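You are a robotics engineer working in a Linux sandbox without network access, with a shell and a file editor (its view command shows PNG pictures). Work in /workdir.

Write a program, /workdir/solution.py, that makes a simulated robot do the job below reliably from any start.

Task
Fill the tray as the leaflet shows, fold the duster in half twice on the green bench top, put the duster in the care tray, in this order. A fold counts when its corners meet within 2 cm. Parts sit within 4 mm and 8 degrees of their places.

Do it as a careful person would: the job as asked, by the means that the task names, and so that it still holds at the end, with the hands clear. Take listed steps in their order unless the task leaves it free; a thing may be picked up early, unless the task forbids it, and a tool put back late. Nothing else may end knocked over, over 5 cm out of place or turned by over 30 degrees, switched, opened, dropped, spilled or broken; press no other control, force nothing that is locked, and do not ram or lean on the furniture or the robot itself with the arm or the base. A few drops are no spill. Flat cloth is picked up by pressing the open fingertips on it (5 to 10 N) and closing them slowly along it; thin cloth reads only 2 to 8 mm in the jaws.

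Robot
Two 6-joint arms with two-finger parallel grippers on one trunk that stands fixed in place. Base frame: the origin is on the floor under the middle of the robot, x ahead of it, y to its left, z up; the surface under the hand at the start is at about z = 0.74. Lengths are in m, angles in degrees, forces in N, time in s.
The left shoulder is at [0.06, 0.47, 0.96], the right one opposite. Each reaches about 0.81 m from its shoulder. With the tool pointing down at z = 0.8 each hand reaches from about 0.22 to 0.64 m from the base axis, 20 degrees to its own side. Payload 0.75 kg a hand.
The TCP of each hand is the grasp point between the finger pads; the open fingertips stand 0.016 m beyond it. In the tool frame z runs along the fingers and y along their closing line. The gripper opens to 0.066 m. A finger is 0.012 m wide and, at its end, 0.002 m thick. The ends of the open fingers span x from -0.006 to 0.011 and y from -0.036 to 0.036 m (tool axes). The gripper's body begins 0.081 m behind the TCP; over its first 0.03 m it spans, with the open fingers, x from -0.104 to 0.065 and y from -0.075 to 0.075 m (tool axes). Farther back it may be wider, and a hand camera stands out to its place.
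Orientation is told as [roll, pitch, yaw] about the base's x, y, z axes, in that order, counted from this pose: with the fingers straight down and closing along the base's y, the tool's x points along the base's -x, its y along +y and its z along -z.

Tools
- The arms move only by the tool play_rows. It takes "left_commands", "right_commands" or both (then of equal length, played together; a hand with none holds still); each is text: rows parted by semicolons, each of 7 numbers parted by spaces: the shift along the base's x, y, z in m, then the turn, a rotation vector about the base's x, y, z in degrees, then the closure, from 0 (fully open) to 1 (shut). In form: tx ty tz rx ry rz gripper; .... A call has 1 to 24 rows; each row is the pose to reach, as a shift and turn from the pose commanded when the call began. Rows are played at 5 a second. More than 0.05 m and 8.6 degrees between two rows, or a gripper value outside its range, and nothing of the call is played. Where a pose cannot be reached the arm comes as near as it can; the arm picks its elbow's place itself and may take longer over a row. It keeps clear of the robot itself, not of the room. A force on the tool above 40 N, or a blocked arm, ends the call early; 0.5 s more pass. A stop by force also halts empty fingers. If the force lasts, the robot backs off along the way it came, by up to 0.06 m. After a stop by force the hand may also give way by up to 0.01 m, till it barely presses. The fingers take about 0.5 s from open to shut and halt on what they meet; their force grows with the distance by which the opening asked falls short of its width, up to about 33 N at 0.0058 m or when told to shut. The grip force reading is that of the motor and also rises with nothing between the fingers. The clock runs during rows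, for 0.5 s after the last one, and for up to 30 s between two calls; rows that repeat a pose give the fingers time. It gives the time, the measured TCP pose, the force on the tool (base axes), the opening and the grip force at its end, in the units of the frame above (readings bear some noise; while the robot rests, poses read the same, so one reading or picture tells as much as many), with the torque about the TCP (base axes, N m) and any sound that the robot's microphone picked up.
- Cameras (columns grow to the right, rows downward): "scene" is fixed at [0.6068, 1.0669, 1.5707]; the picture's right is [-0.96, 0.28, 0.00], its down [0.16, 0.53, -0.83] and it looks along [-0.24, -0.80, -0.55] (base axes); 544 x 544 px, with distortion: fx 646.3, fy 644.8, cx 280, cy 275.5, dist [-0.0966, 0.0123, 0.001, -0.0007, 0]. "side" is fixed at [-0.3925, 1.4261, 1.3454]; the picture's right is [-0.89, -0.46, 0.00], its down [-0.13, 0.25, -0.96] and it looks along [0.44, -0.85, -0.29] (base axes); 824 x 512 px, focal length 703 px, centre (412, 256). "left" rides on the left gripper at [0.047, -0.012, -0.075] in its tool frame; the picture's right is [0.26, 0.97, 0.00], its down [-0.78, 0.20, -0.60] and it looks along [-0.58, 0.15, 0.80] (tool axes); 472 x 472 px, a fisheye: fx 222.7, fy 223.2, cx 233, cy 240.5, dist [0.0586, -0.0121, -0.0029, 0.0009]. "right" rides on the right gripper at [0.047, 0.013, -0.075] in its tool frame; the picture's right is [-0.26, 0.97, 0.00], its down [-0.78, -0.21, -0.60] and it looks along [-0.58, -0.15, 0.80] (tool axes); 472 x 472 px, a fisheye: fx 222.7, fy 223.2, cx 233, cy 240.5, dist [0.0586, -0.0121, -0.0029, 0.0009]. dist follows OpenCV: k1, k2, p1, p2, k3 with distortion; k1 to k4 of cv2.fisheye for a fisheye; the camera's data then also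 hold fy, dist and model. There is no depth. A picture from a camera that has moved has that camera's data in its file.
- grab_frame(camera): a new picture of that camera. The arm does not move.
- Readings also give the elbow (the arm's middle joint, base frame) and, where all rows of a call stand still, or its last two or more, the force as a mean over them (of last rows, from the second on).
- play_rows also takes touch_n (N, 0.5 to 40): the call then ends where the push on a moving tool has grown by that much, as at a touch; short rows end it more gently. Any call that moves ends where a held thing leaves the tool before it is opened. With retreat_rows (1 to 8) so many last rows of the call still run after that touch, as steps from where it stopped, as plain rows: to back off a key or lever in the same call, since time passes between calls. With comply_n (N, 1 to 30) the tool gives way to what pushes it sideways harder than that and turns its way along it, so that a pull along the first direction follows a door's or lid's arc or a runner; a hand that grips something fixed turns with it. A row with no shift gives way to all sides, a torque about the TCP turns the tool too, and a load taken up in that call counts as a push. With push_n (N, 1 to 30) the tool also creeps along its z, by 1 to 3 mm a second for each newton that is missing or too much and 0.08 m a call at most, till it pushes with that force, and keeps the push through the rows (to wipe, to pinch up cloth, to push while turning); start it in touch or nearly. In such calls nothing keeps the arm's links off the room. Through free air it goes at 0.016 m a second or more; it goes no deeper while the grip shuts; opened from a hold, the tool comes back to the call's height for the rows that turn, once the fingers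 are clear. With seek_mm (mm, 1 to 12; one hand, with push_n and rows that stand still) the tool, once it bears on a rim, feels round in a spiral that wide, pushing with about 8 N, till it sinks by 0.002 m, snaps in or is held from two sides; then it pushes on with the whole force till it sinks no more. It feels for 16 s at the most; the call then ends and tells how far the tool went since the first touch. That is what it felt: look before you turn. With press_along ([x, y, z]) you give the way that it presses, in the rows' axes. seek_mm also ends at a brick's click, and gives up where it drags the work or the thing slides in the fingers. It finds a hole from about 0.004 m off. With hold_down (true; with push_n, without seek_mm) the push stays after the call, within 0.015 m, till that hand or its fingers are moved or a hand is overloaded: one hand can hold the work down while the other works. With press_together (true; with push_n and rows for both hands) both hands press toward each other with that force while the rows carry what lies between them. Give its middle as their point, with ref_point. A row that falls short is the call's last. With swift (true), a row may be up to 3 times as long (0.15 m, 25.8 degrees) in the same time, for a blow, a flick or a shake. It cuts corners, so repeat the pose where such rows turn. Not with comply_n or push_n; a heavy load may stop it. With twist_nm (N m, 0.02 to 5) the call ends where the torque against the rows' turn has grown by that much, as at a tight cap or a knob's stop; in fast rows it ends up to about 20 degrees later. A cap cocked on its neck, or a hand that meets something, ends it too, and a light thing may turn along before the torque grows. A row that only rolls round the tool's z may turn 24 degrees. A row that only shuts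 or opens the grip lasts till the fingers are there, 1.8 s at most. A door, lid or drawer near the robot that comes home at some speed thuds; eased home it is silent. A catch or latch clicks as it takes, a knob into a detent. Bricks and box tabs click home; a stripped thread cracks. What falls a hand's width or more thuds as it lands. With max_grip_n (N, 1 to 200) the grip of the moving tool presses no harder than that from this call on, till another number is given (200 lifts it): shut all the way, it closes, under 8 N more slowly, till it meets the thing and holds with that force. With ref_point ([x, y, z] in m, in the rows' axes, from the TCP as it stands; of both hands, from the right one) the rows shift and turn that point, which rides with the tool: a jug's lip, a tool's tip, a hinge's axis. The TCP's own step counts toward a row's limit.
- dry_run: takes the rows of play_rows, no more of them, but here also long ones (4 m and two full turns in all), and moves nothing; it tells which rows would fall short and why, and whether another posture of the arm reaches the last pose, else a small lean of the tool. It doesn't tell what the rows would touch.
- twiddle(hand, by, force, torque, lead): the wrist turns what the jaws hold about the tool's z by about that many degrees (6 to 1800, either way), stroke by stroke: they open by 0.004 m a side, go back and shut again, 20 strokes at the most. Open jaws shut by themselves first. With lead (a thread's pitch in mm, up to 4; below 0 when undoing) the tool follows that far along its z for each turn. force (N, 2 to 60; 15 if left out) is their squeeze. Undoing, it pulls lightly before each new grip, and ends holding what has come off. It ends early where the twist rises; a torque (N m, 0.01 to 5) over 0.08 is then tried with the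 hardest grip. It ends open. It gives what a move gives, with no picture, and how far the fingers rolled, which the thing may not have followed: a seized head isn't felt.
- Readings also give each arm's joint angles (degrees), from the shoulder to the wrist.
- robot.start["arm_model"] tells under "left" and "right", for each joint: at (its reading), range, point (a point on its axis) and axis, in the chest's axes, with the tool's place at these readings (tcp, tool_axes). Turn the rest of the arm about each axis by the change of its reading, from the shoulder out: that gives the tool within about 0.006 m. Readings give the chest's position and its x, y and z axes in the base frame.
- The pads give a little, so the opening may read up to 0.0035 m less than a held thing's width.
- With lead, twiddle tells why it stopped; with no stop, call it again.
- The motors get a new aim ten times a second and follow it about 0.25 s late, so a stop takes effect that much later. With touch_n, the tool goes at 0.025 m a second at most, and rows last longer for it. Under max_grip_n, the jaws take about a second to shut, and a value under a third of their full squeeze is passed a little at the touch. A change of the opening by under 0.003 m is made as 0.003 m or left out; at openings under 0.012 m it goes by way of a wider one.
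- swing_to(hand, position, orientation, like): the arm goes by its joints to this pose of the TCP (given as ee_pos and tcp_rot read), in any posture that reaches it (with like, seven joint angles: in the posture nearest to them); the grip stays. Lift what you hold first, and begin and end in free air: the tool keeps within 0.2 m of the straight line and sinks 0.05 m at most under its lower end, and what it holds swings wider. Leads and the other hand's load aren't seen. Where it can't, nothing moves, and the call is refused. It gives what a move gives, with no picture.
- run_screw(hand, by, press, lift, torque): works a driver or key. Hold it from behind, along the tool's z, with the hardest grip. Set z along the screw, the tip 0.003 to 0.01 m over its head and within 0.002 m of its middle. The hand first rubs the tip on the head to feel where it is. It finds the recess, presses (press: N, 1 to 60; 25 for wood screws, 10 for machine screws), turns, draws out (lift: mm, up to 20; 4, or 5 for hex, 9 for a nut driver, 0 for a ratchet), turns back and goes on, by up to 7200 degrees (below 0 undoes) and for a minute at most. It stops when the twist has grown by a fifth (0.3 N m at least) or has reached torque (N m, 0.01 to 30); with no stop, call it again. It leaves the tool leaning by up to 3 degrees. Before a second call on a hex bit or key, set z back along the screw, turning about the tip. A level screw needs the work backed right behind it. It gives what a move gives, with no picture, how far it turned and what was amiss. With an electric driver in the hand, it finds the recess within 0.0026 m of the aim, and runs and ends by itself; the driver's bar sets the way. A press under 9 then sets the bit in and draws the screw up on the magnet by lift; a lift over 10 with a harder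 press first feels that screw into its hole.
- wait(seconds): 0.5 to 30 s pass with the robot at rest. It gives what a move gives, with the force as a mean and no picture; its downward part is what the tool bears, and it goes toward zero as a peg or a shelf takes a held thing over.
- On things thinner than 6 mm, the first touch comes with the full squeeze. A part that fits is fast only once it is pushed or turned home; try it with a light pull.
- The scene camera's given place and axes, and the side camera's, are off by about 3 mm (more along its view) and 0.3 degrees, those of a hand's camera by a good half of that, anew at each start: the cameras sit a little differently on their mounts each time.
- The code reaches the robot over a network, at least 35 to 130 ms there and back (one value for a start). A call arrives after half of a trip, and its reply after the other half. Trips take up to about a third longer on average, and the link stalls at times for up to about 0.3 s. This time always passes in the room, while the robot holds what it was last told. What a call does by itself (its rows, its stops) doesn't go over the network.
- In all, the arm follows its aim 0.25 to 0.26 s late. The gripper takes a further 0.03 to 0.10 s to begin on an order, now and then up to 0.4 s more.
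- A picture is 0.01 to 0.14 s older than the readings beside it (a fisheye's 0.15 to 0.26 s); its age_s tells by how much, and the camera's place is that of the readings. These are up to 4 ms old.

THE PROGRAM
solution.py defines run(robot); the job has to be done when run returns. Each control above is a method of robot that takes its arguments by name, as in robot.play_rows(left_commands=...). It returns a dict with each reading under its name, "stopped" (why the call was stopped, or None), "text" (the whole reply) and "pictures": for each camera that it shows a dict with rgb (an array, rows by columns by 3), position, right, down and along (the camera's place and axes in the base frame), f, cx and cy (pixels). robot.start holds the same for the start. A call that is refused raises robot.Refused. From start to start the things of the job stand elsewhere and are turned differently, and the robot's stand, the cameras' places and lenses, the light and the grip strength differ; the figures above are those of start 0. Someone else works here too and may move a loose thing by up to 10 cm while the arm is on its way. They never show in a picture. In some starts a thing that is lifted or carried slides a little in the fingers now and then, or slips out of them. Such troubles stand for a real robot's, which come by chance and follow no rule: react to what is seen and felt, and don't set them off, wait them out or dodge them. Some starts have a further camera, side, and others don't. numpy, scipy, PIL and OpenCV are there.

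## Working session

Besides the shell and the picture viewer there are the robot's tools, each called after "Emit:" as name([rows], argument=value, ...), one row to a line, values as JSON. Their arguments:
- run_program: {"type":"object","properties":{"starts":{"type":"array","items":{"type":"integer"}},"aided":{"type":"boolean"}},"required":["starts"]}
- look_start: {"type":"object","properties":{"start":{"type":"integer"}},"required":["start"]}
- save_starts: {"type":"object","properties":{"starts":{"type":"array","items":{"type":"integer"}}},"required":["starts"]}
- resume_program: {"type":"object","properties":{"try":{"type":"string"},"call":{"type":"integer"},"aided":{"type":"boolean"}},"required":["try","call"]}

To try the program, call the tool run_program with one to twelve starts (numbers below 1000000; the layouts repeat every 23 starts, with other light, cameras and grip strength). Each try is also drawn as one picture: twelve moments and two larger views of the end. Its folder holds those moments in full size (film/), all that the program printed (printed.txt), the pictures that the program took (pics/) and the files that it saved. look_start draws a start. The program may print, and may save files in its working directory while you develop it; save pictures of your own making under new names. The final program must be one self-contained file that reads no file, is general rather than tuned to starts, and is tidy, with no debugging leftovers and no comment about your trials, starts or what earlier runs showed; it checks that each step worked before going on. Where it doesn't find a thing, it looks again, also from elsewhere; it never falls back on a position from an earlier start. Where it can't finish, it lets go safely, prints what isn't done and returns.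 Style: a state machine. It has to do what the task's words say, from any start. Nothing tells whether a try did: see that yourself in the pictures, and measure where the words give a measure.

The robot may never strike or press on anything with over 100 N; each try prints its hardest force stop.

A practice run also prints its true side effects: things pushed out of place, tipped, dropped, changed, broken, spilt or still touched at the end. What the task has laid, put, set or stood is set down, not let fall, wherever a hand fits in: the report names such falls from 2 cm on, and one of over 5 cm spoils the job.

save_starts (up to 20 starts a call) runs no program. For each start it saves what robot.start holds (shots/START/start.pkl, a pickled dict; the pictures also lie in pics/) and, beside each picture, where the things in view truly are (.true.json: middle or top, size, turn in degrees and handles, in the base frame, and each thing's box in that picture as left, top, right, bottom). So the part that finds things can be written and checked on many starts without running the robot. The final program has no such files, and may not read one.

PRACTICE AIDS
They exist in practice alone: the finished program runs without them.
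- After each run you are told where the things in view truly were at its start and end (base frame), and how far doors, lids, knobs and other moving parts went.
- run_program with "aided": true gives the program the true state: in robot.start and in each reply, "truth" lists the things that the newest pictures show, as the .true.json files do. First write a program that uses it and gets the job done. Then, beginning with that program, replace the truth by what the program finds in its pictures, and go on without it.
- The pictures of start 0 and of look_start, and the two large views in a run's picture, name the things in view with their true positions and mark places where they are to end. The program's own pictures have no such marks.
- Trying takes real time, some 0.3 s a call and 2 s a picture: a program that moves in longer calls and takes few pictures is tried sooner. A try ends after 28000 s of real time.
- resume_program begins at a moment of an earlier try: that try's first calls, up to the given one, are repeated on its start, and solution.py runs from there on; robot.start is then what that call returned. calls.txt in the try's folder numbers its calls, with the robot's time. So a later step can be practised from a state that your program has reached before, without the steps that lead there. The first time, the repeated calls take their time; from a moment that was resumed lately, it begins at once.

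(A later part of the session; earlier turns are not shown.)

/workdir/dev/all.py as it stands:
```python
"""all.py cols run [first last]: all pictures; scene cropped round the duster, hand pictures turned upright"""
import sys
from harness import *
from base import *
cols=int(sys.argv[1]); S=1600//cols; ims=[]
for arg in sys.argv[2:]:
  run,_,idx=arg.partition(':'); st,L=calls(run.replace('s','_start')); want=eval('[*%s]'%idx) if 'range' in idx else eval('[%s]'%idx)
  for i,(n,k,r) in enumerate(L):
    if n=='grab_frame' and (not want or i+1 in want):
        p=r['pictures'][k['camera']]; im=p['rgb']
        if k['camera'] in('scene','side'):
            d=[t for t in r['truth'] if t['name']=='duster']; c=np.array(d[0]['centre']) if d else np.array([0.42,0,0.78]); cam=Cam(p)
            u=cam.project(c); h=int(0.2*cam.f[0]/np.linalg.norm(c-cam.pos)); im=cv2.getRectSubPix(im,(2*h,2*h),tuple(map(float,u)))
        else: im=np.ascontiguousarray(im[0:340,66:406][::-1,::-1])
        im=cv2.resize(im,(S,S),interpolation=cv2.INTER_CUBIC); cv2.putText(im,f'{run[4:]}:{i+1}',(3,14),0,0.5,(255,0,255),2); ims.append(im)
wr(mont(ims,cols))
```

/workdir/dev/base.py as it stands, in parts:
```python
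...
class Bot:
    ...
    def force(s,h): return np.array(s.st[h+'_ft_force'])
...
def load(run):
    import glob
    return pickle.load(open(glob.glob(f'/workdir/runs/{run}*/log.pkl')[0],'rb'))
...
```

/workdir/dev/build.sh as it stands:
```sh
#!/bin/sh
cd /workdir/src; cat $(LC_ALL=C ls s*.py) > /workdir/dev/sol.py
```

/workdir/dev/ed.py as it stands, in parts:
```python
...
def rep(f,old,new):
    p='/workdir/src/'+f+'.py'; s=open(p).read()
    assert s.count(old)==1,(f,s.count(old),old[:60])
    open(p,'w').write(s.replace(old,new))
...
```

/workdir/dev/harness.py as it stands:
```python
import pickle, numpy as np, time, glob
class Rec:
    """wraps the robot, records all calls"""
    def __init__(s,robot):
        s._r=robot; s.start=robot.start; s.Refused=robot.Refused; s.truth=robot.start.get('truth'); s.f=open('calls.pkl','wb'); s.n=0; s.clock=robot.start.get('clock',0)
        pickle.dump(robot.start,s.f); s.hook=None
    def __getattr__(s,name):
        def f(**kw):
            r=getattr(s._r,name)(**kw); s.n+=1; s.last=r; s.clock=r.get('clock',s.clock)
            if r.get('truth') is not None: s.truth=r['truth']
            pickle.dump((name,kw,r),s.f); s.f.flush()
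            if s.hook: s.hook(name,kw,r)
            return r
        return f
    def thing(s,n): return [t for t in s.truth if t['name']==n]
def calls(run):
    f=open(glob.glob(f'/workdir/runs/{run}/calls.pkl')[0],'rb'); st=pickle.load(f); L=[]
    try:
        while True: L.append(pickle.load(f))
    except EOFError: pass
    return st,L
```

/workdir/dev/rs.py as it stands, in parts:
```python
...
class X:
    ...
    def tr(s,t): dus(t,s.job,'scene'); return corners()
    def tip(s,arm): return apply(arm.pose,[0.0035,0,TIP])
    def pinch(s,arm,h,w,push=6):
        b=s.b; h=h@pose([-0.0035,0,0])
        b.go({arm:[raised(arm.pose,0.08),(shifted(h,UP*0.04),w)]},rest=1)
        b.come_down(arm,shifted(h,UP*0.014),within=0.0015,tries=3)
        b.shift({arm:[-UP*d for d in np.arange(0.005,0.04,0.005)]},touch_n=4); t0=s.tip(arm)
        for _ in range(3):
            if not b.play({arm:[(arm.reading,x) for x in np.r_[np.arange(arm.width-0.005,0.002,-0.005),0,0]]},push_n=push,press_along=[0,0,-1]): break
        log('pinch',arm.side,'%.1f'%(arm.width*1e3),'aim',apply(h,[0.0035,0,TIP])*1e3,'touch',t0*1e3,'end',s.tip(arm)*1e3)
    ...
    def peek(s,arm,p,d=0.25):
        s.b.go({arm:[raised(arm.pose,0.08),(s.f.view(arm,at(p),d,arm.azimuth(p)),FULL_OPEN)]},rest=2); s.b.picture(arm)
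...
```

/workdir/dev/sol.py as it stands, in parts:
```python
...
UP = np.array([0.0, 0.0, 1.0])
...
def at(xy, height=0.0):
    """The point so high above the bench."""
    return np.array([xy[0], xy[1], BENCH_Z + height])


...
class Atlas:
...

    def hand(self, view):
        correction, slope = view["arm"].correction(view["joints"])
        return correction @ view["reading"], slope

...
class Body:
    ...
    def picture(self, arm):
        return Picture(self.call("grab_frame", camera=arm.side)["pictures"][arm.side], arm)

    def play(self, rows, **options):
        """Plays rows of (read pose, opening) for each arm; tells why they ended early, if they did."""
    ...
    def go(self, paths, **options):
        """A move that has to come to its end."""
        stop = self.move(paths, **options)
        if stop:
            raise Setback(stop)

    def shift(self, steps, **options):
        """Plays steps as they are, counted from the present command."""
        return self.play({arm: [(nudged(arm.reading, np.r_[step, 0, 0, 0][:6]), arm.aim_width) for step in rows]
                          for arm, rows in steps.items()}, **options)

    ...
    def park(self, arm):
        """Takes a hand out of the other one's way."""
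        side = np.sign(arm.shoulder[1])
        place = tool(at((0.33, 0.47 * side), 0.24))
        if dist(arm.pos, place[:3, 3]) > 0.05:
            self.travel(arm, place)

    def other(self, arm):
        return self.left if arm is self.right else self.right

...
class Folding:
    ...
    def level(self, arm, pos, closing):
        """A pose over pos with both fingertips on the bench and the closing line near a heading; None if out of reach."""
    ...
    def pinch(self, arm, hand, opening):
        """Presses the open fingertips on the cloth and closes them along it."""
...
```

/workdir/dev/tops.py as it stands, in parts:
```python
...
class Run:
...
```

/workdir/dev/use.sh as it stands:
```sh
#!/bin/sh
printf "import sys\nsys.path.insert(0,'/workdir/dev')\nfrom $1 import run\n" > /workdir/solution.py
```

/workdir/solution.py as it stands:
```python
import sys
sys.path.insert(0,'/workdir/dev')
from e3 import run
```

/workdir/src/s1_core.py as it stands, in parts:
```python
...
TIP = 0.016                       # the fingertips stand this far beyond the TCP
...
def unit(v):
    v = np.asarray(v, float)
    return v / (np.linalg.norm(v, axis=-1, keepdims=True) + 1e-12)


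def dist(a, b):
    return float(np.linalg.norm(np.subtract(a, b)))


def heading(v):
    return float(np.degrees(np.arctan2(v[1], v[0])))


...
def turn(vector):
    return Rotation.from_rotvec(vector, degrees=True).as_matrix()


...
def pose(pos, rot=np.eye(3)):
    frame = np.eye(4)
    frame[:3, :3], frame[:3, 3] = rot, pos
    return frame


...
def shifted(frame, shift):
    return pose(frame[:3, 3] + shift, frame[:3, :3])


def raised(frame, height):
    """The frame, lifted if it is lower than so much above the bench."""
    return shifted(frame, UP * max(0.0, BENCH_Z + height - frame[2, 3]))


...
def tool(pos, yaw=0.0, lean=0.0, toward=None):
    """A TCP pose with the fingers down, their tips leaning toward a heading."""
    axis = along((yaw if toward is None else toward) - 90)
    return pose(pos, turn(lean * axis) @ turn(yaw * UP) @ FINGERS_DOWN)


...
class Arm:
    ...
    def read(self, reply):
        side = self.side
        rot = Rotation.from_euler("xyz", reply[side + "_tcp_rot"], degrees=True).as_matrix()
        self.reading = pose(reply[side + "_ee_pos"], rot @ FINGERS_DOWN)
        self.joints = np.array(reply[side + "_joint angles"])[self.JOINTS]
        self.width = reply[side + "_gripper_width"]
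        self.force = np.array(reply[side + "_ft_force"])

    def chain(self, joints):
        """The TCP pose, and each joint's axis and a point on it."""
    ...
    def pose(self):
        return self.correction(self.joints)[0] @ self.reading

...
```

View /workdir/start0/pics/000_scene.png

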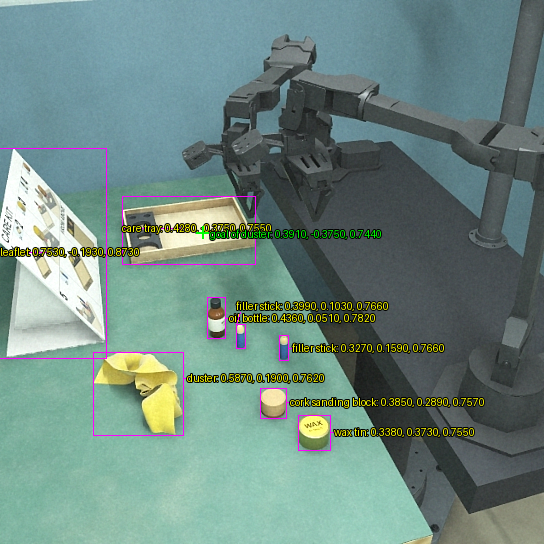

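```bash
cd /workdir; python3 -c "
import json
t=json.load(open('shots/0/000_scene.true.json')) if False else None
import glob
f=glob.glob('shots/0/**/*scene.true.json',recursive=True)[0]
for x in json.load(open(f)): 
    if 'duster' in str(x.get('name')) or 'tray' in str(x.get('name')): print(x)
"; cat runs/017_start2/log.txt; cat runs/014_start12/log.txt | cut -c1-200 | head -80
```

```text
1 280   TRUE start ('(327 180 745) (294 -98 741) (576 -144 741) (585 124 758)', 0.96, 0.758)
4 288    come_down [-0.2364  0.2501 -0.8844 -0.0225 -0.0024 -0.1871]
5 290      stop stopped in row 5 (right hand): the force on the tool changed by as much as was asked; the commanded pose now l
6 294 pinch right 1.9 aim [ 437.5759 -105.2087  740.    ] touch [ 436.2043 -106.0949  742.113 ] end [ 439.8865 -104.7627  741.7202]
7 294   TRUE pinched ('(326 178 745) (308 -106 741) (557 -150 741) (584 121 758)', 0.91, 0.758)
11 303    come_down [ 0.2949 -0.9551  0.143  -0.3398 -0.2985 -0.0331]
12 304      stop stopped in row 5 (left hand): the force on the tool changed by as much as was asked; the commanded pose now li
13 308 pinch left 0.0 aim [466.5457 141.0258 740.    ] touch [467.4685 139.5238 742.1667] end [471.3999 137.4995 742.084 ]
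14 308   TRUE pinched ('(353 185 745) (308 -99 741) (556 -152 741) (587 116 758)', 0.88, 0.761)
18 312   TRUE hanging ('(349 1 745) (547 -131 794) (480 -167 801) (573 26 758)', 0.44, 0.925)
20 317   TRUE laid ('(317 12 745) (421 -142 741) (353 -222 741) (529 -22 758)', 0.51, 0.778)
20 317 [301.3515 123.3204 764.2638] [ 300.5876 -124.9496  763.2609]
23 319   TRUE fold1 ('(317 12 745) (421 -142 741) (354 -224 741) (529 -22 758)', 0.51, 0.775)
23 319 
31 335    come_down [ 0.193   0.1094  0.5764  0.0887 -0.0155  0.081 ]
32 337      stop stopped in row 5 (right hand): the force on the tool changed by as much as was asked; the commanded pose now l
33 346 pinch right 2.4 aim [335.25 -94.   740.  ] touch [336.1549 -93.0606 742.2956] end [338.1293 -89.5034 741.9538]
34 346   TRUE pinched ('(313 7 745) (415 -144 741) (330 -204 741) (522 -24 758)', 0.48, 0.772)
37 350   TRUE hanging ('(336 -10 746) (370 14 813) (368 71 786) (444 87 759)', 0.17, 0.918)
40 354   TRUE laid ('(340 -86 742) (390 -52 743) (334 -38 766) (447 22 758)', 0.24, 0.78)
43 359   TRUE fold2 ('(339 -86 741) (391 -49 742) (330 -33 754) (449 22 758)', 0.26, 0.78)
43 359 10:64 20:55 21:64 31:93
0 0 SURVEY
28 42    survey oi[417.7153  79.7678]0.75 fi[283.3342 261.5819]0.78 co[386.0836 160.7716]0.52 fi[327.9871  -5.336 ]0.83 wa[394.7441 408.7244]0.59 ca[ 434.1189 -366.8378]0.00
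50 96 place [449.   0. 740.]
50 96 SPREAD
53 100   TRUE look ('(529 342 741) (517 245 741) (643 135 741) (479 232 769)', 0.22, 0.803)
53 100    look area 0.22 stray 21 quad [566.4415  98.7318 630.9044 138.6482 524.8728 373.3834 483.7142 213.7732]
53 100    spread left[619.034  158.9771]
53 100 DRAG
57 112    come_down [ 0.6585  0.0365 -1.5412  0.0848 -0.1626  0.0127]
58 113      stop stopped in row 4 (left hand): the force on the tool changed by as much as was asked; the commanded pose now li
60 118 SETBACK the fingers did not catch the duster
62 122 SPREAD
65 125   TRUE look ('(528 341 743) (517 244 741) (659 131 741) (475 211 741)', 0.29, 0.791)
65 125    look area 0.29 stray 24 quad [562.2045  85.104  652.4939 140.1708 518.1816 366.3451 475.7206 163.952 ]
65 125    spread left[634.6773 156.4739]
65 125 DRAG
71 141    come_down [ 1.3884 -0.2695  3.7522 -0.2881 -0.4755 -0.1542]
72 143      stop stopped in row 4 (left hand): the force on the tool changed by as much as was asked; the commanded pose now li
74 148 SETBACK the fingers did not catch the duster
76 151 SPREAD
79 154   TRUE look ('(527 340 744) (518 242 741) (669 136 741) (479 203 741)', 0.3, 0.791)
79 154    look area 0.29 stray 23 quad [572.0888  80.9861 665.2603 138.0078 516.6676 363.4249 483.1526 163.0335]
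79 154    spread left[644.5145 155.8942]
79 154 DRAG
83 165    come_down [ 0.9608  0.426  -0.7294 -0.3777 -0.2358 -0.3592]
84 166      stop stopped in row 4 (left hand): the force on the tool changed by as much as was asked; the commanded pose now li
86 171 SETBACK the fingers did not catch the duster
88 174 SPREAD
91 178   TRUE look ('(523 336 744) (518 240 741) (685 138 741) (486 190 741)', 0.31, 0.789)
91 178    look area 0.31 stray 25 quad [560.0246  75.251  688.6664 130.9093 503.3864 372.3815 510.9942 147.0358]
91 178    spread left[524.2829 326.8941]
91 178 DRAG
96 190    come_down [-0.001  -0.8523  0.0166 -0.2399  0.2487  0.1701]
97 192      stop stopped in row 4 (left hand): the force on the tool changed by as much as was asked; the commanded pose now li
99 202    pinch left 1.4
103 216 SPREAD
106 219   TRUE look ('(439 195 748) (523 -49 741) (418 -148 741) (484 -39 741)', 0.44, 0.795)
106 219    look area 0.45 stray 36 quad [ 323.9641  -79.243   412.1717 -142.6364  530.3426   17.0774  430.2986  233.2169]
106 219    spread left[431.7645 191.1792] right[507.2978 -31.0004]
106 219 HANG
109 226    come_down [ 0.4949  1.4631  0.103  -0.3966  0.0296  0.6196]
110 227      stop stopped in row 5 (left hand): the force on the tool changed by as much as was asked; the commanded pose now li
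112 237    pinch left 2.2
115 244    come_down [ 1.2531 -0.0787  2.0517 -0.0052  0.0177 -0.4018]
116 245      stop stopped in row 4 (right hand): the force on the tool changed by as much as was asked; the commanded pose now l
118 249 SETBACK the fingers did not catch the duster
120 253 SPREAD
123 256   TRUE look ('(431 221 741) (541 -24 741) (423 -140 741) (488 -27 742)', 0.48, 0.791)
123 256    look area 0.49 stray 35 quad [ 328.8267  -76.5248  418.2252 -127.1172  542.8475   27.4497  413.752   247.8003]
123 256    spread left[419.0929 209.0062] right[521.8111 -12.9709]
123 256 HANG
126 263    come_down [ 1.1434 -0.1528  2.1804 -0.3647 -0.3336  0.2581]
127 264      stop stopped in row 5 (left hand): the force on the tool changed by as much as was asked; the commanded pose now li
129 274    pinch left 1.9
132 280    come_down [-0.2999  0.3278  1.8982  0.0857  0.1867 -0.0811]
133 282      stop stopped in row 4 (right hand): the force on the tool changed by as much as was asked; the commanded pose now l
135 292    pinch right 1.9
137 299      stop stopped in row 5 (left hand): the force on the tool changed by as much as was asked; the commanded pose now li
140 307 SPREAD
146 311   TRUE look ('(592 126 741) (597 -136 741) (316 -161 741) (307 127 741)', 0.95, 0.754)
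146 311    look area 1.00 stray 10 quad [ 314.8471 -161.053   602.944  -135.5011  592.5672  149.115   301.3932  132.7885]
146 311    spread left[419.0929 209.0062] right[521.8111 -12.9709]
146 311 FLAT True
151 323    come_down [-0.9097  0.557  -2.2934  0.2981  0.3909  0.165 ]
152 325      stop stopped in row 4 (left hand): the force on the tool changed by as much as was asked; the commanded pose now li
154 330    pinch left 1.6
157 338 SPREAD
160 342   TRUE look ('(404 55 743) (438 88 743) (466 58 741) (411 185 744)', 0.17, 0.84)
160 342    look area 0.17 stray 9 quad [324.8402 100.9175 428.3879  40.2129 495.5607  94.592  440.8215 208.2647]
160 342    spread left[416.5972 176.3962]
160 342 DRAG
165 354    come_down [-0.9295  0.3358  0.7963 -0.2575 -0.0593 -0.1094]
166 356      stop stopped in row 5 (left hand): the force on the tool changed by as much as was asked; the commanded pose now li
168 365    pinch left 2.2
172 379 SPREAD
175 382   TRUE look ('(421 22 756) (368 71 741) (389 48 741) (440 224 748)', 0.25, 0.778)
175 382    look area 0.27 stray 15 quad [314.6338  33.8994 464.5797  40.9767 438.3134 233.7657 335.3359 193.7266]
175 382    spread left[432.3685  44.6787]
175 382 DRAG
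181 396    come_down [-0.4693 -0.8783 -1.0833 -0.0487 -0.1549 -0.2398]Traceback (most recent call last):
  File "<string>", line 7, in <module>
    if 'duster' in str(x.get('name')) or 'tray' in str(x.get('name')): print(x)
                       ^^^^^
AttributeError: 'str' object has no attribute 'get'
```

```bash
cd /workdir/dev; python3 -c "
from harness import *
st,L=calls('017_start2')
for t in L[-1][2]['truth']: print(t)
for n,k,r in L[2:8]: print(n,{a:(b if len(str(b))<300 else str(b)[:300]) for a,b in k.items()},r['text'][:600],'\n')
"; ls /workdir/runs/017_start2
```

```text
{'name': 'wax tin', 'centre': [0.497, 0.742, 0.755], 'size': [0.053, 0.053, 0.031], 'yaw': -82.0, 'tilt': 0, 'foot_top_z': [0.74, 0.771]}
{'name': 'oil bottle', 'centre': [0.3, 0.746, 0.782], 'size': [0.034, 0.034, 0.084], 'yaw': 164.0, 'tilt': 0, 'foot_top_z': [0.74, 0.824]}
{'name': 'cork sanding block', 'centre': [0.435, 0.722, 0.757], 'size': [0.044, 0.044, 0.034], 'yaw': -80.0, 'tilt': 0, 'foot_top_z': [0.74, 0.774]}
{'name': 'filler stick', 'centre': [0.542, 0.387, 0.748], 'size': [0.016, 0.016, 0.052], 'yaw': 84.0, 'tilt': 90, 'foot_top_z': [0.74, 0.756]}
{'name': 'filler stick', 'centre': [0.393, 0.261, 0.748], 'size': [0.016, 0.016, 0.052], 'yaw': -123.0, 'tilt': 90, 'foot_top_z': [0.737, 0.759]}
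{'name': 'duster', 'centre': [0.394, -0.065, 0.754], 'corners': [[0.306, -0.12, 0.741], [0.371, -0.149, 0.751], [0.472, -0.004, 0.741], [0.37, 0.05, 0.748]], 'top_z': 0.78, 'own_corners': [[0.339, -0.086, 0.741], [0.391, -0.049, 0.742], [0.33, -0.033, 0.754], [0.449, 0.022, 0.758]], 'lies_open': 0.26}
{'name': 'green bench top', 'top': [0.608, -0.05, 0.74], 'size': [1.28, 0.74], 'yaw': -90.0}
{'name': 'care tray', 'top': [0.391, -0.375, 0.744], 'size': [0.22, 0.218], 'yaw': -90.0}
{'name': 'care tray', 'centre': [0.428, -0.375, 0.755], 'size': [0.232, 0.304, 0.03], 'yaw': -90.0, 'tilt': 0, 'foot_top_z': [0.74, 0.77]}
{'name': 'leaflet', 'centre': [0.795, -0.157, 0.873], 'size': [0.42, 0.193, 0.265], 'yaw': -103.0, 'tilt': 0, 'foot_top_z': [0.74, 1.005]}
play_rows {'right_commands': '0.00301 0.00593 -0.00640 -1.08444 -1.73056 1.18905 0.39394;0.00601 0.01186 -0.01281 -2.16888 -3.46111 2.37810 0.39394;0.00607 0.01525 -0.00081 -2.88698 -4.15705 3.57810 0.39394;0.00607 0.01525 -0.00081 -2.88698 -4.15705 3.57810 0.39394;0.00601 0.01186 -0.00681 -2.16888 -3.46111 2.37810 0.39394;0.005'} clock: 285.5
left_ee_pos: [0.4276, 0.1376, 1.0504]
left_tcp_rot: [0.6, 0.0, -1.3]
left_ft_force: [3.3, -2.8, 0.8]
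left_torque: [0.04, 0.04, -0.02]
left_gripper_width: 0.0659
left_gripper_force: 0.0
left_joint angles: [42.3, 30.5, 0.0, 47.5, -0.4, 102.4, 40.9]
left_elbow: [0.211, 0.333, 1.188]
right_ee_pos: [0.4363, -0.0998, 0.7747]
right_tcp_rot: [1.8, -0.5, 79.0]
right_ft_force: [0.4, 0.2, 0.7]
right_torque: [-0.01, 0.07, 0.06]
right_gripper_width: 0.0397
right_gripper_force: 0.0
right_joint angles: [43.9, 48.6, 0.0, 69.1, 1.9, 63.0, -36.1]
right_elbow: [0.2509, -0.287, 1.1139]
right joints a 

play_rows {'right_commands': '-0.00149 0.00176 0.02029 -1.49169 -0.23793 1.09075 0.39394;-0.00143 0.00515 0.03229 -2.20980 -0.93386 2.29075 0.39394;-0.00143 0.00515 0.03229 -2.20980 -0.93386 2.29075 0.39394;-0.00149 0.00176 0.02629 -1.49169 -0.23793 1.09075 0.39394;-0.00153 -0.00121 0.02029 -0.86335 0.37102 0.04075 0.39394;-0.00'} clock: 288.0
left_ee_pos: [0.4275, 0.1377, 1.0508]
left_tcp_rot: [0.6, 0.0, -1.3]
left_ft_force: [3.3, -3.3, 0.5]
left_torque: [0.06, 0.03, -0.03]
left_gripper_width: 0.0659
left_gripper_force: 0.1
left_joint angles: [42.3, 30.5, 0.0, 47.6, -0.4, 102.4, 40.9]
left_elbow: [0.2098, 0.333, 1.1879]
right_ee_pos: [0.4345, -0.1029, 0.7701]
right_tcp_rot: [2.5, 0.1, 78.1]
right_ft_force: [0.2, 0.5, 0.5]
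right_torque: [-0.07, 0.06, 0.04]
right_gripper_width: 0.0397
right_gripper_force: 0.0
right_joint angles: [43.7, 49.1, 0.0, 69.2, 2.2, 63.3, -35.5]
right_elbow: [0.2522, -0.2871, 1.112]
right joints  

play_rows {'right_commands': '0.00000 0.00000 -0.00500 0.00000 0.00000 0.00000 0.39394;0.00000 0.00000 -0.01000 0.00000 0.00000 0.00000 0.39394;0.00000 0.00000 -0.01500 0.00000 0.00000 0.00000 0.39394;0.00000 0.00000 -0.02000 0.00000 0.00000 0.00000 0.39394;0.00000 0.00000 -0.02500 0.00000 0.00000 0.00000 0.39394;0.00000 0.00000', 'touch_n': 4} clock: 289.5
left_ee_pos: [0.4277, 0.1375, 1.0509]
left_tcp_rot: [0.5, -0.1, -1.3]
left_ft_force: [1.8, -1.5, 0.7]
left_torque: [0.07, 0.06, -0.02]
left_gripper_width: 0.0659
left_gripper_force: 0.0
left_joint angles: [42.3, 30.4, 0.0, 47.6, -0.4, 102.3, 40.9]
left_elbow: [0.2098, 0.333, 1.1879]
right_ee_pos: [0.4335, -0.1039, 0.7591]
right_tcp_rot: [2.8, 0.6, 78.1]
right_ft_force: [-2.0, -1.2, 0.7]
right_torque: [0.05, -0.09, -0.01]
right_gripper_width: 0.0397
right_gripper_force: 0.1
right_joint angles: [43.7, 50.3, 0.0, 69.1, 2.2, 62.7, -35.5]
right_elbow: [0.2539, -0.2838, 1.1061]
right jo 

play_rows {'right_commands': '0.00000 0.00000 0.00000 0.00000 0.00000 0.00000 0.47424;0.00000 0.00000 0.00000 0.00000 0.00000 0.00000 0.55000;0.00000 0.00000 0.00000 0.00000 0.00000 0.00000 0.62576;0.00000 0.00000 0.00000 0.00000 0.00000 0.00000 0.70152;0.00000 0.00000 0.00000 0.00000 0.00000 0.00000 0.77727;0.00000 0.00000 0.00', 'push_n': 6, 'press_along': [0, 0, -1]} clock: 293.6
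left_ee_pos: [0.4276, 0.1375, 1.0507]
left_tcp_rot: [0.5, -0.1, -1.3]
left_ft_force: [1.0, -1.2, 0.3]
left_mean force: [1.23, -1.13, 0.96]
left_torque: [0.07, -0.02, 0.0]
left_gripper_width: 0.0659
left_gripper_force: 0.1
left_joint angles: [42.3, 30.4, 0.0, 47.7, -0.4, 102.3, 40.9]
left_elbow: [0.21, 0.3329, 1.1891]
right_ee_pos: [0.4371, -0.1028, 0.7587]
right_tcp_rot: [2.4, -0.2, 78.0]
right_ft_force: [1.6, 1.7, 8.7]
right_mean force: [-0.06, -0.17, 7.39]
right_torque: [-0.08, 0.04, -0.04]
right_gripper_width: 0.0019
right_gripper_force: 21.4
right_joint angles: [43.5, 50.4, 0. 

grab_frame {'camera': 'scene'} taken 

grab_frame {'camera': 'right'} taken 

calls.pkl
calls.txt
film
film.png
log.txt
pics
printed.txt
solution.py
```

```bash
cd /workdir/dev; cat > e4.py <<'E'
from rs import *
def run(robot):
    x=X(robot,'014_start2'); b,f,L,R=x.b,x.f,x.L,x.R
    c=x.tr('start'); m=c.mean(0); b.park(R); arm=L
    roll=lambda: np.degrees(np.arcsin(arm.pose[2,1]))
    for closing in (0,90):
      for w,push,comp in ((0.045,6,0),(0.045,10,0),(0.045,10,3),(0.066,10,0),(0.066,10,3),(0.045,16,0)):
        out=[]
        for e in (-2.5,2.5):
            h=f.level(arm,at((0.40,0.09)),closing)@pose([0,0,0],turn([e,0,0]))
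            b.go({arm:[raised(arm.pose,0.04),(shifted(h,UP*0.04),w),shifted(h,UP*0.015)]},step=0.02,rest=1)
            b.shift({arm:[-UP*d for d in np.arange(0.005,0.04,0.005)]},touch_n=4); r=[roll()]
            o=dict(comply_n=comp) if comp else {}
            for _ in range(2):
                b.play({arm:[(arm.reading,w)]*5},push_n=push,press_along=[0,0,-1],**o); r.append(roll())
            t=ev.REC.last['left_torque']
            out.append('%s tq %.2f fz %.1f tip %s'%(np.round(r,2),np.dot(t,arm.pose[:3,0]),arm.force[2],np.round(x.tip(arm)*1e3,1)))
            b.shift({arm:[UP*0.015,UP*0.03]})
        log(closing,w,push,comp,' | '.join(out))
    x.tr('end')
E
./build.sh; ./use.sh e4
```

```text
(no output)
```

Emit:
resume_program(try="014_start2", call=128, aided=true)

```text
start 2: the program ran to its end; ended at 474 s after 123 calls; force stops 0; side effects: none; picture: runs/018_start2/film.png
truly, at the start (base frame, m): wax tin middle [0.373, 0.182, 0.755], turned -125.0 degrees; oil bottle middle [0.438, 0.375, 0.782], turned 150.0 degrees; cork sanding block middle [0.313, 0.087, 0.757], turned -139.0 degrees; filler stick middle [0.493, 0.36, 0.766], turned 43.0 degrees; filler stick middle [0.366, 0.28, 0.766], turned -172.0 degrees; duster middle [0.561, 0.245, 0.756], its own corners [[0.537, 0.364, 0.743], [0.53, 0.267, 0.744], [0.646, 0.152, 0.741], [0.54, 0.263, 0.787]], 20% lying open; green bench top top [0.608, -0.05, 0.74], turned -90.0 degrees; care tray top [0.391, -0.375, 0.744], turned -90.0 degrees
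truly, at the end (base frame, m): wax tin middle [0.497, 0.742, 0.755], turned -82.0 degrees; oil bottle middle [0.3, 0.746, 0.782], turned 164.0 degrees; cork sanding block middle [0.435, 0.722, 0.757], turned -80.0 degrees; filler stick middle [0.542, 0.387, 0.748], turned 84.0 degrees; filler stick middle [0.393, 0.261, 0.748], turned -123.0 degrees; duster middle [0.45, 0.022, 0.742], its own corners [[0.326, 0.183, 0.745], [0.294, -0.097, 0.741], [0.572, -0.143, 0.741], [0.584, 0.125, 0.758]], 95% lying open; green bench top top [0.608, -0.05, 0.74], turned -90.0 degrees; care tray top [0.391, -0.375, 0.744], turned -90.0 degrees; care tray middle [0.428, -0.375, 0.755], turned -90.0 degrees
```

```bash
grep -v "stop stopped" /workdir/runs/018*/log.txt
```

```text
1 280   TRUE start ('(327 180 745) (294 -98 741) (576 -144 741) (585 124 758)', 0.96, 0.758)
12 301 0 0.045 6 0 [0.79 1.28 1.28] tq 0.18 fz 6.8 tip [399.8  94.1 742.8] | [-1.39 -0.9  -0.9 ] tq -0.18 fz 7.8 tip [404.5  86.7 742.5]
22 316 0 0.045 10 0 [3.47 4.05 4.15] tq 0.27 fz 11.4 tip [408.1  84.9 743.8] | [-1.49 -0.71 -0.62] tq -0.27 fz 10.5 tip [405.2  86.5 742.2]
32 332 0 0.045 10 3 [3.18 3.27 3.27] tq 0.26 fz 10.8 tip [405.7  88.9 743.4] | [-1.2  -1.01 -1.  ] tq -0.24 fz 11.2 tip [405.2  86.5 742.5]
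42 347 0 0.066 10 0 [3.47 3.95 3.95] tq 0.35 fz 9.1 tip [406.4  85.9 744.7] | [-1.48 -0.8  -0.8 ] tq -0.35 fz 11.2 tip [405.   87.  742.6]
52 363 0 0.066 10 3 [3.56 4.05 3.55] tq 0.30 fz 11.3 tip [408.7  85.1 744.4] | [-1.2  -0.42 -0.32] tq -0.31 fz 11.2 tip [407.7  84.2 742.1]
62 378 0 0.045 16 0 [3.58 4.06 4.06] tq 0.44 fz 16.1 tip [405.6  86.6 743.9] | [-1.58 -0.32 -0.32] tq -0.16 fz 15.3 tip [407.4  86.2 742.2]
72 396 90 0.045 6 0 [3.99 3.78 3.88] tq 0.22 fz 7.1 tip [399.8  87.2 743.9] | [-3.68 -3.88 -3.88] tq -0.16 fz 7.3 tip [399.4  82.7 743.8]
82 412 90 0.045 10 0 [ 0.8  -0.02 -0.02] tq 0.01 fz 9.6 tip [404.8  82.4 742.4] | [-3.68 -4.4  -4.5 ] tq -0.20 fz 10.2 tip [402.5  81.6 744. ]
92 427 90 0.045 10 3 [0.99 0.18 0.07] tq 0.06 fz 10.3 tip [404.8  81.4 742. ] | [-3.78 -3.99 -3.99] tq -0.24 fz 10.3 tip [402.1  82.9 743.9]
102 443 90 0.066 10 0 [1.4  0.49 0.48] tq 0.33 fz 10.7 tip [403.5  82.6 742.6] | [-3.29 -3.7  -3.7 ] tq -0.39 fz 9.9 tip [400.7  83.8 744.2]
112 458 90 0.066 10 3 [1.09 0.79 0.79] tq 0.29 fz 11.5 tip [402.7  84.8 742.6] | [-3.78 -3.99 -3.28] tq -0.30 fz 11.1 tip [401.3  84.6 744.2]
122 474 90 0.045 16 0 [1.6  0.37 0.38] tq 0.32 fz 15.4 tip [403.3  81.6 742.2] | [-3.28 -4.   -3.99] tq -0.36 fz 16.4 tip [403.   83.2 743.7]
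123 474   TRUE end ('(326 183 745) (294 -97 741) (572 -143 741) (584 125 758)', 0.95, 0.758)
```

```bash
cd /workdir/dev; python3 - <<'E'
from ed import *
rep('../src/s1_core.py','''        self.force = np.array(reply[side + "_ft_force"])
''','''        self.force = np.array(reply[side + "_ft_force"])
        self.torque = np.array(reply[side + "_torque"])
''')
rep('rs.py','''t0=s.tip(arm)
        for _ in range(3):''','''t0=s.tip(arm); s.even(arm,push)
        for _ in range(3):''')
rep('rs.py','''    def hand(s''','''    def even(s,arm,push):
        b=s.b; out=[]; roll=lambda: np.degrees(np.arcsin(arm.pose[2,1])); step=-roll()
        for _ in range(8):
            ax=unit(np.cross(arm.pose[:3,1],UP))
            b.shift({arm:[np.r_[0,0,0,ax*step]]*3},push_n=push,press_along=[0,0,-1],ref_point=list(arm.pose[:3,2]*TIP))
            u=-(arm.torque@ax)/(max(arm.force[2],3)*(arm.width/2+0.003)); out.append('%.2f:%.2f'%(roll(),u))
            if abs(u)<0.4: break
            step=-np.sign(u)*max(0.3,np.sign(u)*roll())
        log('even',*out)
    def hand(s''')
rep('rs.py','def pinch(s,arm,h,w,push=6)','def pinch(s,arm,h,w,push=8)')
E
cat ed.py; python3 -c "
import numpy as np
from sol import *
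h=tool([0,0,0],0)@pose([0,0,0],turn([2,0,0])); print(h[2,1], unit(np.cross(h[:3,1],UP)),h[:3,0])"; ./build.sh; ./use.sh e3
```

```text
"""rep(file, old, new): exact, unique replacement in src"""
def rep(f,old,new):
    p='/workdir/src/'+f+'.py'; s=open(p).read()
    assert s.count(old)==1,(f,s.count(old),old[:60])
    open(p,'w').write(s.replace(old,new))
def between(f,a,b,new):
    p='/workdir/src/'+f+'.py'; s=open(p).read()
    assert s.count(a)==1,(f,s.count(a),a[:60]); i=s.index(a); j=s.index(b,i+1) if b else len(s)
    open(p,'w').write(s[:i]+new+s[j:])
-0.03489949670250097 [ 1. -0.  0.] [-1.  0.  0.]Traceback (most recent call last):
  File "<stdin>", line 2, in <module>
  File "/workdir/dev/ed.py", line 3, in rep
    p='/workdir/src/'+f+'.py'; s=open(p).read()
                                 ~~~~^^^
FileNotFoundError: [Errno 2] No such file or directory: '/workdir/src/../src/s1_core.py.py'
```

```bash
cd /workdir/dev; sed -i "s#p='/workdir/src/'+f+'.py'#p=('/workdir/src/'+f+'.py') if not f.endswith('.py') else f#" ed.py; python3 - <<'E'
from ed import *
rep('s1_core','''        self.force = np.array(reply[side + "_ft_force"])
''','''        self.force = np.array(reply[side + "_ft_force"])
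        self.torque = np.array(reply[side + "_torque"])
''')
rep('rs.py','''t0=s.tip(arm)
        for _ in range(3):''','''t0=s.tip(arm); s.even(arm,push)
        for _ in range(3):''')
rep('rs.py','''    def hand(s''','''    def even(s,arm,push):
        b=s.b; out=[]; roll=lambda: np.degrees(np.arcsin(arm.pose[2,1])); step=-roll()
        for _ in range(8):
            ax=unit(np.cross(arm.pose[:3,1],UP))
            b.shift({arm:[np.r_[0,0,0,ax*step]]*3},push_n=push,press_along=[0,0,-1],ref_point=list(arm.pose[:3,2]*TIP))
            u=-(arm.torque@ax)/(max(arm.force[2],3)*(arm.width/2+0.003)); out.append('%.2f:%.2f'%(roll(),u))
            if abs(u)<0.4: break
            step=-np.sign(u)*max(0.3,np.sign(u)*roll())
        log('even',*out)
    def hand(s''')
rep('rs.py','def pinch(s,arm,h,w,push=6)','def pinch(s,arm,h,w,push=8)')
E
./build.sh; ./use.sh e3
```

```text
(no output)
```

Emit:
resume_program(try="014_start2", call=128, aided=true)

```text
start 2: the program ran to its end; ended at 378 s after 54 calls; force stops 0; side effects: none; picture: runs/019_start2/film.png
truly, at the start (base frame, m): wax tin middle [0.373, 0.182, 0.755], turned -125.0 degrees; oil bottle middle [0.438, 0.375, 0.782], turned 150.0 degrees; cork sanding block middle [0.313, 0.087, 0.757], turned -139.0 degrees; filler stick middle [0.493, 0.36, 0.766], turned 43.0 degrees; filler stick middle [0.366, 0.28, 0.766], turned -172.0 degrees; duster middle [0.561, 0.245, 0.756], its own corners [[0.537, 0.364, 0.743], [0.53, 0.267, 0.744], [0.646, 0.152, 0.741], [0.54, 0.263, 0.787]], 20% lying open; green bench top top [0.608, -0.05, 0.74], turned -90.0 degrees; care tray top [0.391, -0.375, 0.744], turned -90.0 degrees
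truly, at the end (base frame, m): wax tin middle [0.497, 0.742, 0.755], turned -82.0 degrees; oil bottle middle [0.3, 0.746, 0.782], turned 164.0 degrees; cork sanding block middle [0.435, 0.722, 0.757], turned -80.0 degrees; filler stick middle [0.542, 0.387, 0.748], turned 84.0 degrees; filler stick middle [0.393, 0.261, 0.748], turned -123.0 degrees; duster middle [0.367, -0.064, 0.749], its own corners [[0.332, 0.061, 0.746], [0.391, -0.107, 0.741], [0.443, -0.077, 0.741], [0.417, -0.011, 0.763]], 30% lying open; green bench top top [0.608, -0.05, 0.74], turned -90.0 degrees; care tray top [0.391, -0.375, 0.744], turned -90.0 degrees; care tray middle [0.428, -0.375, 0.755], turned -90.0 degrees; leaflet middle [0.795, -0.157, 0.873], turned -103.0 degrees
```

```bash
cd /workdir/dev; grep -v "stop stopped" /workdir/runs/019*/log.txt; python3 all.py 4 019s2
```

```text
1 280   TRUE start ('(327 180 745) (294 -98 741) (576 -144 741) (585 124 758)', 0.96, 0.758)
4 288    come_down [ 0.9899  0.629   0.8212  0.1389 -0.1413  0.0083]
7 292 even -0.30:-0.68 -0.22:0.23
8 305 pinch right 4.3 aim [ 437.5759 -105.2087  740.    ] touch [ 439.1354 -103.7524  741.707 ] end [ 443.5889 -100.2021  742.0728]
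9 305   TRUE pinched ('(325 177 745) (314 -108 741) (561 -148 741) (584 124 758)', 0.92, 0.758)
13 314    come_down [-0.0248 -0.4507 -0.3973  0.1798  0.3201  0.1668]
18 320 even 0.25:0.98 0.35:1.06 0.35:1.06 -0.05:-0.10
19 325 pinch left 1.9 aim [466.5457 141.0258 740.    ] touch [466.2469 140.5625 741.9498] end [470.3896 137.0625 741.9391]
20 325   TRUE pinched ('(364 189 745) (311 -94 741) (563 -140 741) (570 130 758)', 0.83, 0.761)
24 329   TRUE hanging ('(491 158 798) (502 -124 782) (507 -138 786) (526 125 806)', 0.11, 0.927)
26 333   TRUE laid ('(396 161 744) (416 -120 741) (424 -138 741) (393 126 761)', 0.46, 0.778)
26 333 [301.2111 119.6074 765.2571] [ 300.1803 -120.0366  764.2055]
29 336   TRUE fold1 ('(400 162 745) (415 -120 741) (423 -137 741) (396 128 761)', 0.48, 0.781)
29 336 21:19 30:38
37 352    come_down [-0.39   -0.223  -0.2893 -0.1    -0.0199 -0.1206]
41 357 even 0.11:0.73 0.60:0.50 0.20:-0.16
42 365 pinch right 2.7 aim [338.5    8.25 740.  ] touch [338.5145   8.9918 741.9295] end [341.2199  13.2596 741.9547]
43 365   TRUE pinched ('(400 165 745) (410 -106 741) (416 -124 741) (397 128 761)', 0.46, 0.763)
46 368   TRUE hanging ('(355 143 747) (383 -23 741) (424 21 741) (403 96 755)', 0.19, 0.894)
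49 372   TRUE laid ('(332 61 746) (391 -107 741) (443 -77 741) (417 -12 763)', 0.3, 0.778)
52 375   TRUE fold2 ('(332 61 746) (391 -107 741) (443 -77 741) (417 -11 763)', 0.3, 0.775)
52 375 21:60 32:74
```

View /workdir/dev/a.png

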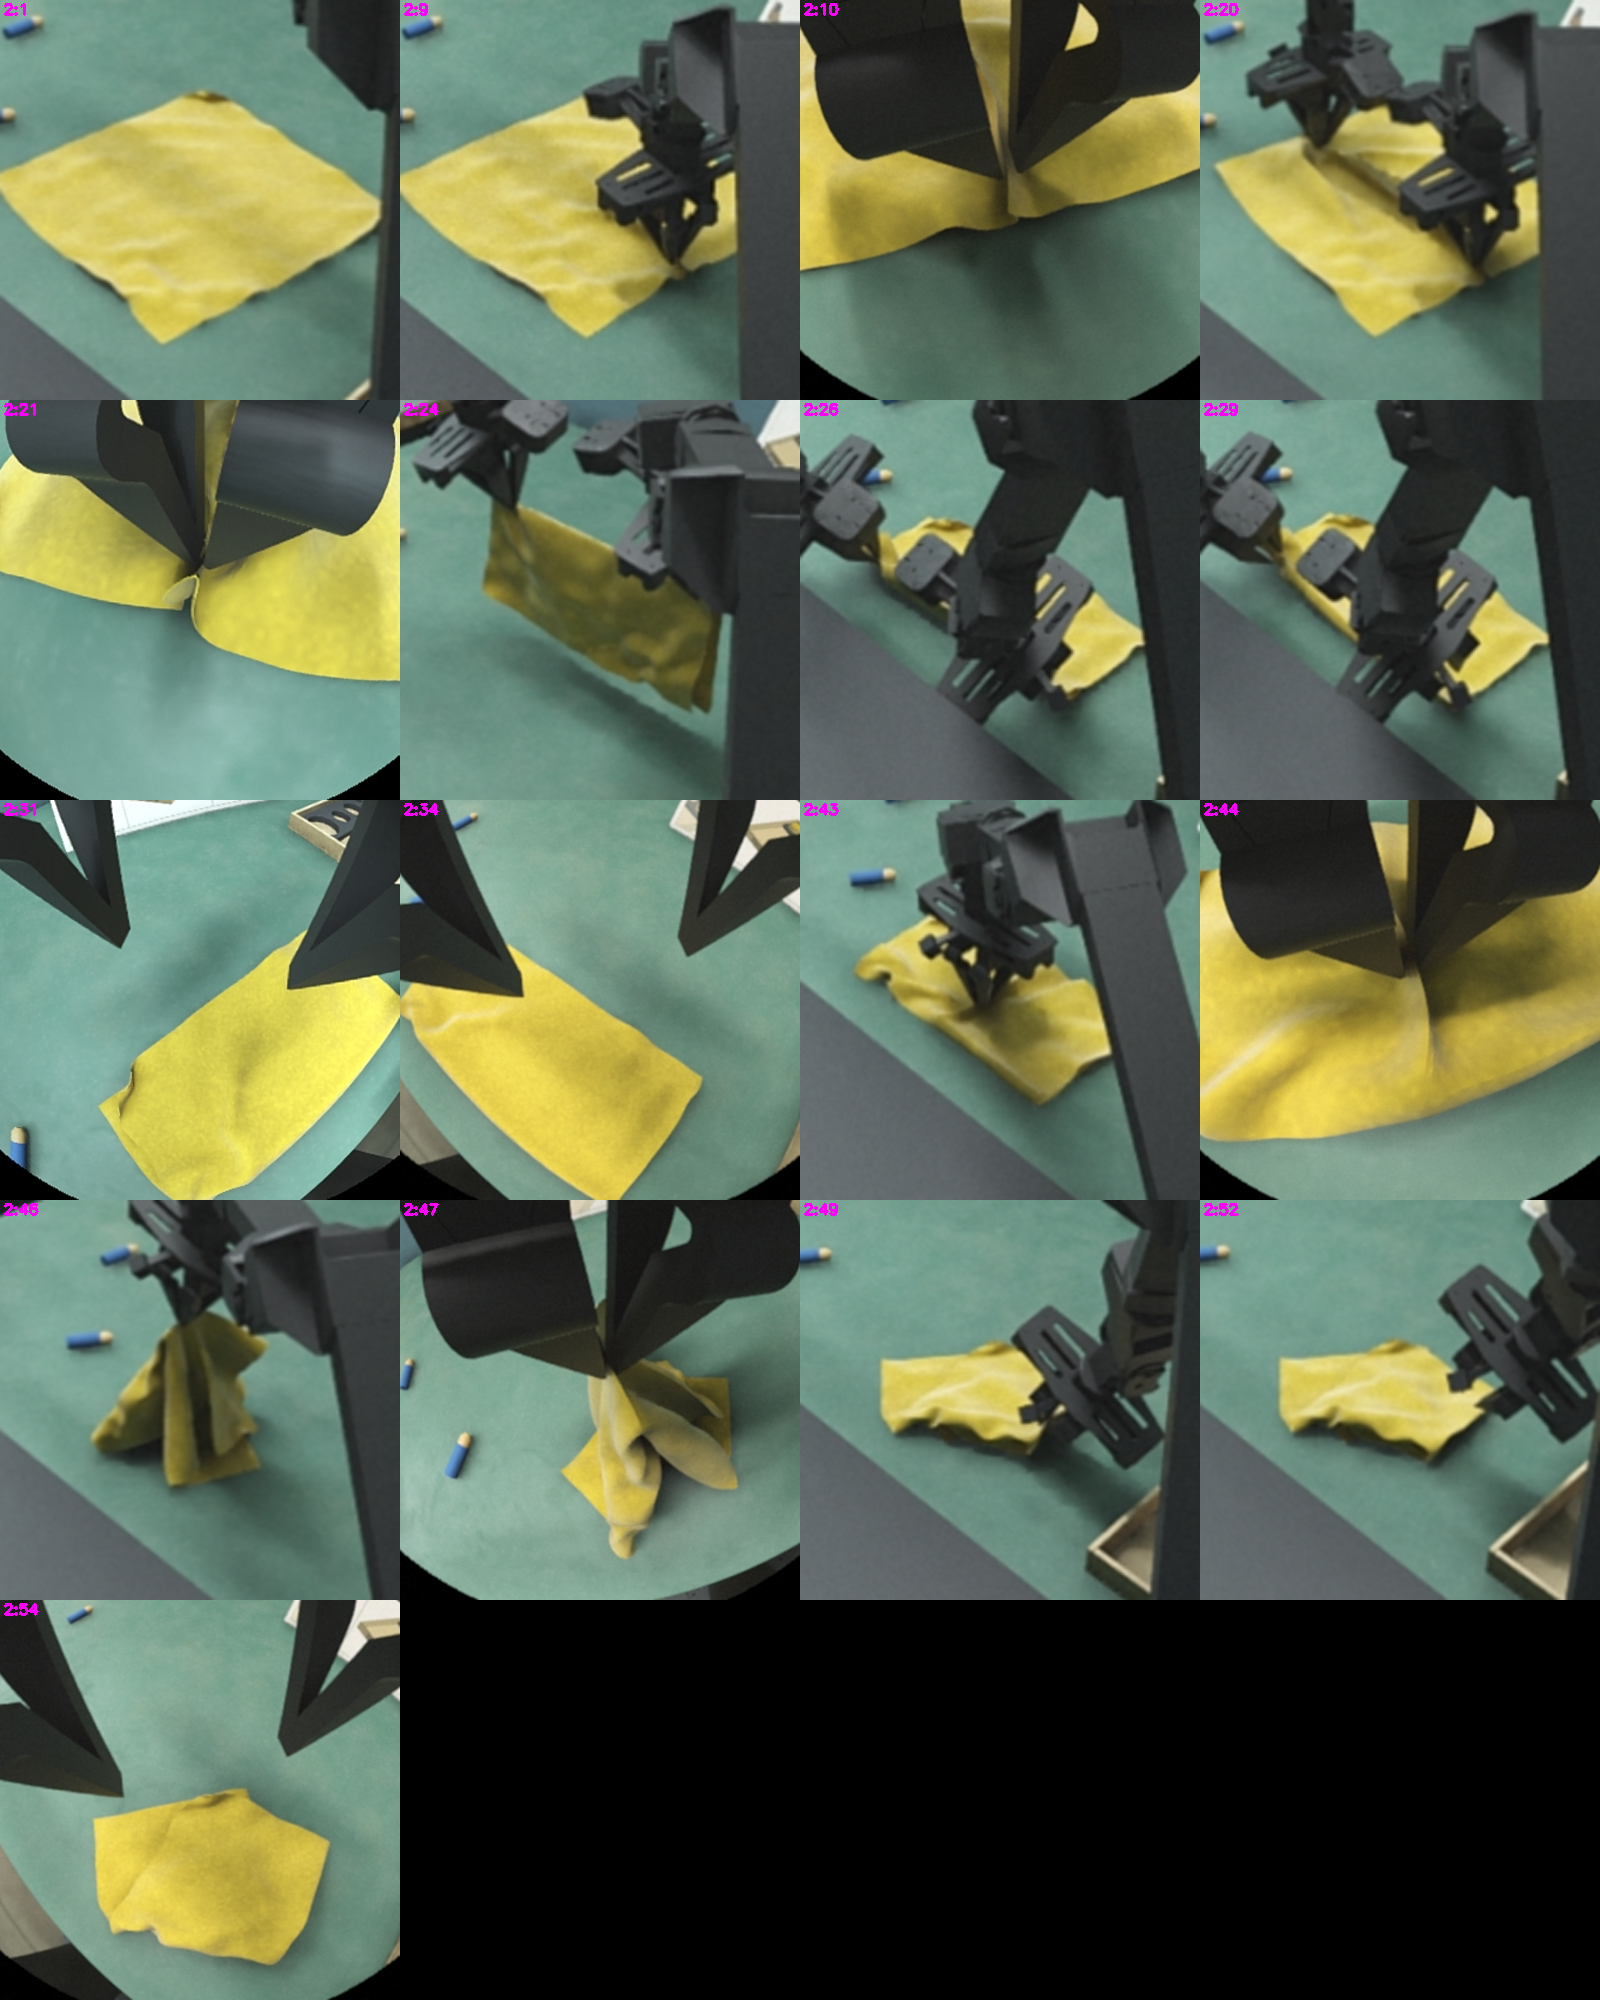

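```bash
cd /workdir/dev; python3 -c "
import tops
for s in (12,16): tops.Run('014_start%d'%s)"; cat > e5.py <<'E'
from rs import *
def run(robot):
    x=X(robot,'014_start12'); b,f,L,R=x.b,x.f,x.L,x.R
    c=x.tr('start'); m=c.mean(0); idx=np.argsort([heading(q-m) for q in c])   # near-right, far-right, far-left, near-left
    T=[(R,0,1,0.144,0.032),(R,0,1,0.072+0.005,0.032),(R,0,1,0.216-0.005,0.026),(R,0,3,0.072,0.026),(R,0,3,0.144+0.005,0.04),
       (L,3,2,0.144-0.005,0.032),(L,3,2,0.072,0.04),(L,3,2,0.198+0.005,0.026),(L,3,0,0.072+0.009,0.032)]
    for arm,i,j,s,w in T:
        b.park(b.other(arm)); b.go({arm:[raised(arm.pose,0.08)]})
        c=x.tr('before')[idx]; u=unit((c[j]-c[i])*[1,1,0]); n=np.cross(UP,u); n*=np.sign(n@(c.mean(0)-c[i])); l0=(c[j]-c[i])@u
        p=at(c[i]+u*s*l0/0.288+0.016*n); h=f.level(arm,p,heading(u))
        if h is None: log('no reach'); continue
        x.pinch(arm,h,w); c2=x.tr('pinched')[idx]; t=x.tip(arm); b.picture(arm)
        da,db=[np.sqrt(dist(t[:2],q[:2])**2-0.016**2) for q in (c2[i],c2[j])]
        log('RESULT s %.0f w %.0f len %.0f: width %.1f, left over %.0f (%.1f cells) and %.0f (%.1f cells)'%(s*1e3,w*1e3,l0*1e3,arm.width*1e3,da*1e3,da/l0*16,db*1e3,db/l0*16))
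        b.play({arm:[(arm.reading,v) for v in np.r_[np.arange(0.008,0.058,0.006)]]},push_n=3,press_along=[0,0,-1]); b.shift({arm:[UP*0.02,UP*0.04]})
    x.tr('end'); x.peek(L,m,0.3)
E
./use.sh e5
```

```text
(no output)
```

Emit:
resume_program(try="014_start12", call=146, aided=true)

```text
start 12: the program ran to its end; ended at 545 s after 136 calls; force stops 0; side effects: none; picture: runs/020_start12/film.png
truly, at the start (base frame, m): wax tin middle [0.403, 0.401, 0.755], turned 11.0 degrees; oil bottle middle [0.42, 0.073, 0.782], turned 129.0 degrees; cork sanding block middle [0.39, 0.154, 0.757], turned -96.0 degrees; filler stick middle [0.329, -0.009, 0.766], turned -48.0 degrees; filler stick middle [0.29, 0.257, 0.766], turned -122.0 degrees; duster middle [0.545, 0.223, 0.759], its own corners [[0.529, 0.342, 0.741], [0.517, 0.245, 0.741], [0.643, 0.135, 0.741], [0.479, 0.232, 0.769]], 22% lying open; green bench top top [0.608, -0.05, 0.74], turned -90.0 degrees; care tray top [0.391, -0.375, 0.744], turned -90.0 degrees; care tray middle [0.428, -0.375, 0.755], turned -90.0 degrees; leaflet middle [0.751, -0.102, 0.873], turned -93.0 degrees
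truly, at the end (base frame, m): wax tin middle [0.506, 0.736, 0.755], turned 23.0 degrees; oil bottle middle [0.312, 0.737, 0.782], turned -170.0 degrees; cork sanding block middle [0.457, 0.736, 0.757], turned -53.0 degrees; filler stick middle [0.37, 0.737, 0.766], turned 13.0 degrees; filler stick middle [0.413, 0.736, 0.766], turned -80.0 degrees; duster middle [0.46, -0.01, 0.742], its own corners [[0.607, 0.125, 0.741], [0.594, -0.147, 0.741], [0.308, -0.141, 0.741], [0.327, 0.134, 0.741]], 93% lying open; green bench top top [0.608, -0.05, 0.74], turned -90.0 degrees; care tray top [0.391, -0.375, 0.744], turned -90.0 degrees; care tray middle [0.428, -0.375, 0.755], turned -90.0 degrees; leaflet middle [0.751, -0.102, 0.873], turned -93.0 degrees
truly, parts that move: sample box lid flap turns from 90 (shut) to 0 (open) degrees: 0 at the start, 0 to 0 on the way, 0 at the end; sample box right lid wing turns from 90 (shut) to 0 (open) degrees: 0 at the start, 0 to 0 on the way, 0 at the end; sample box lid turns from 90 (shut) to 0 (open) degrees: 0 at the start, 0 to 0 on the way, 0 at the end
```

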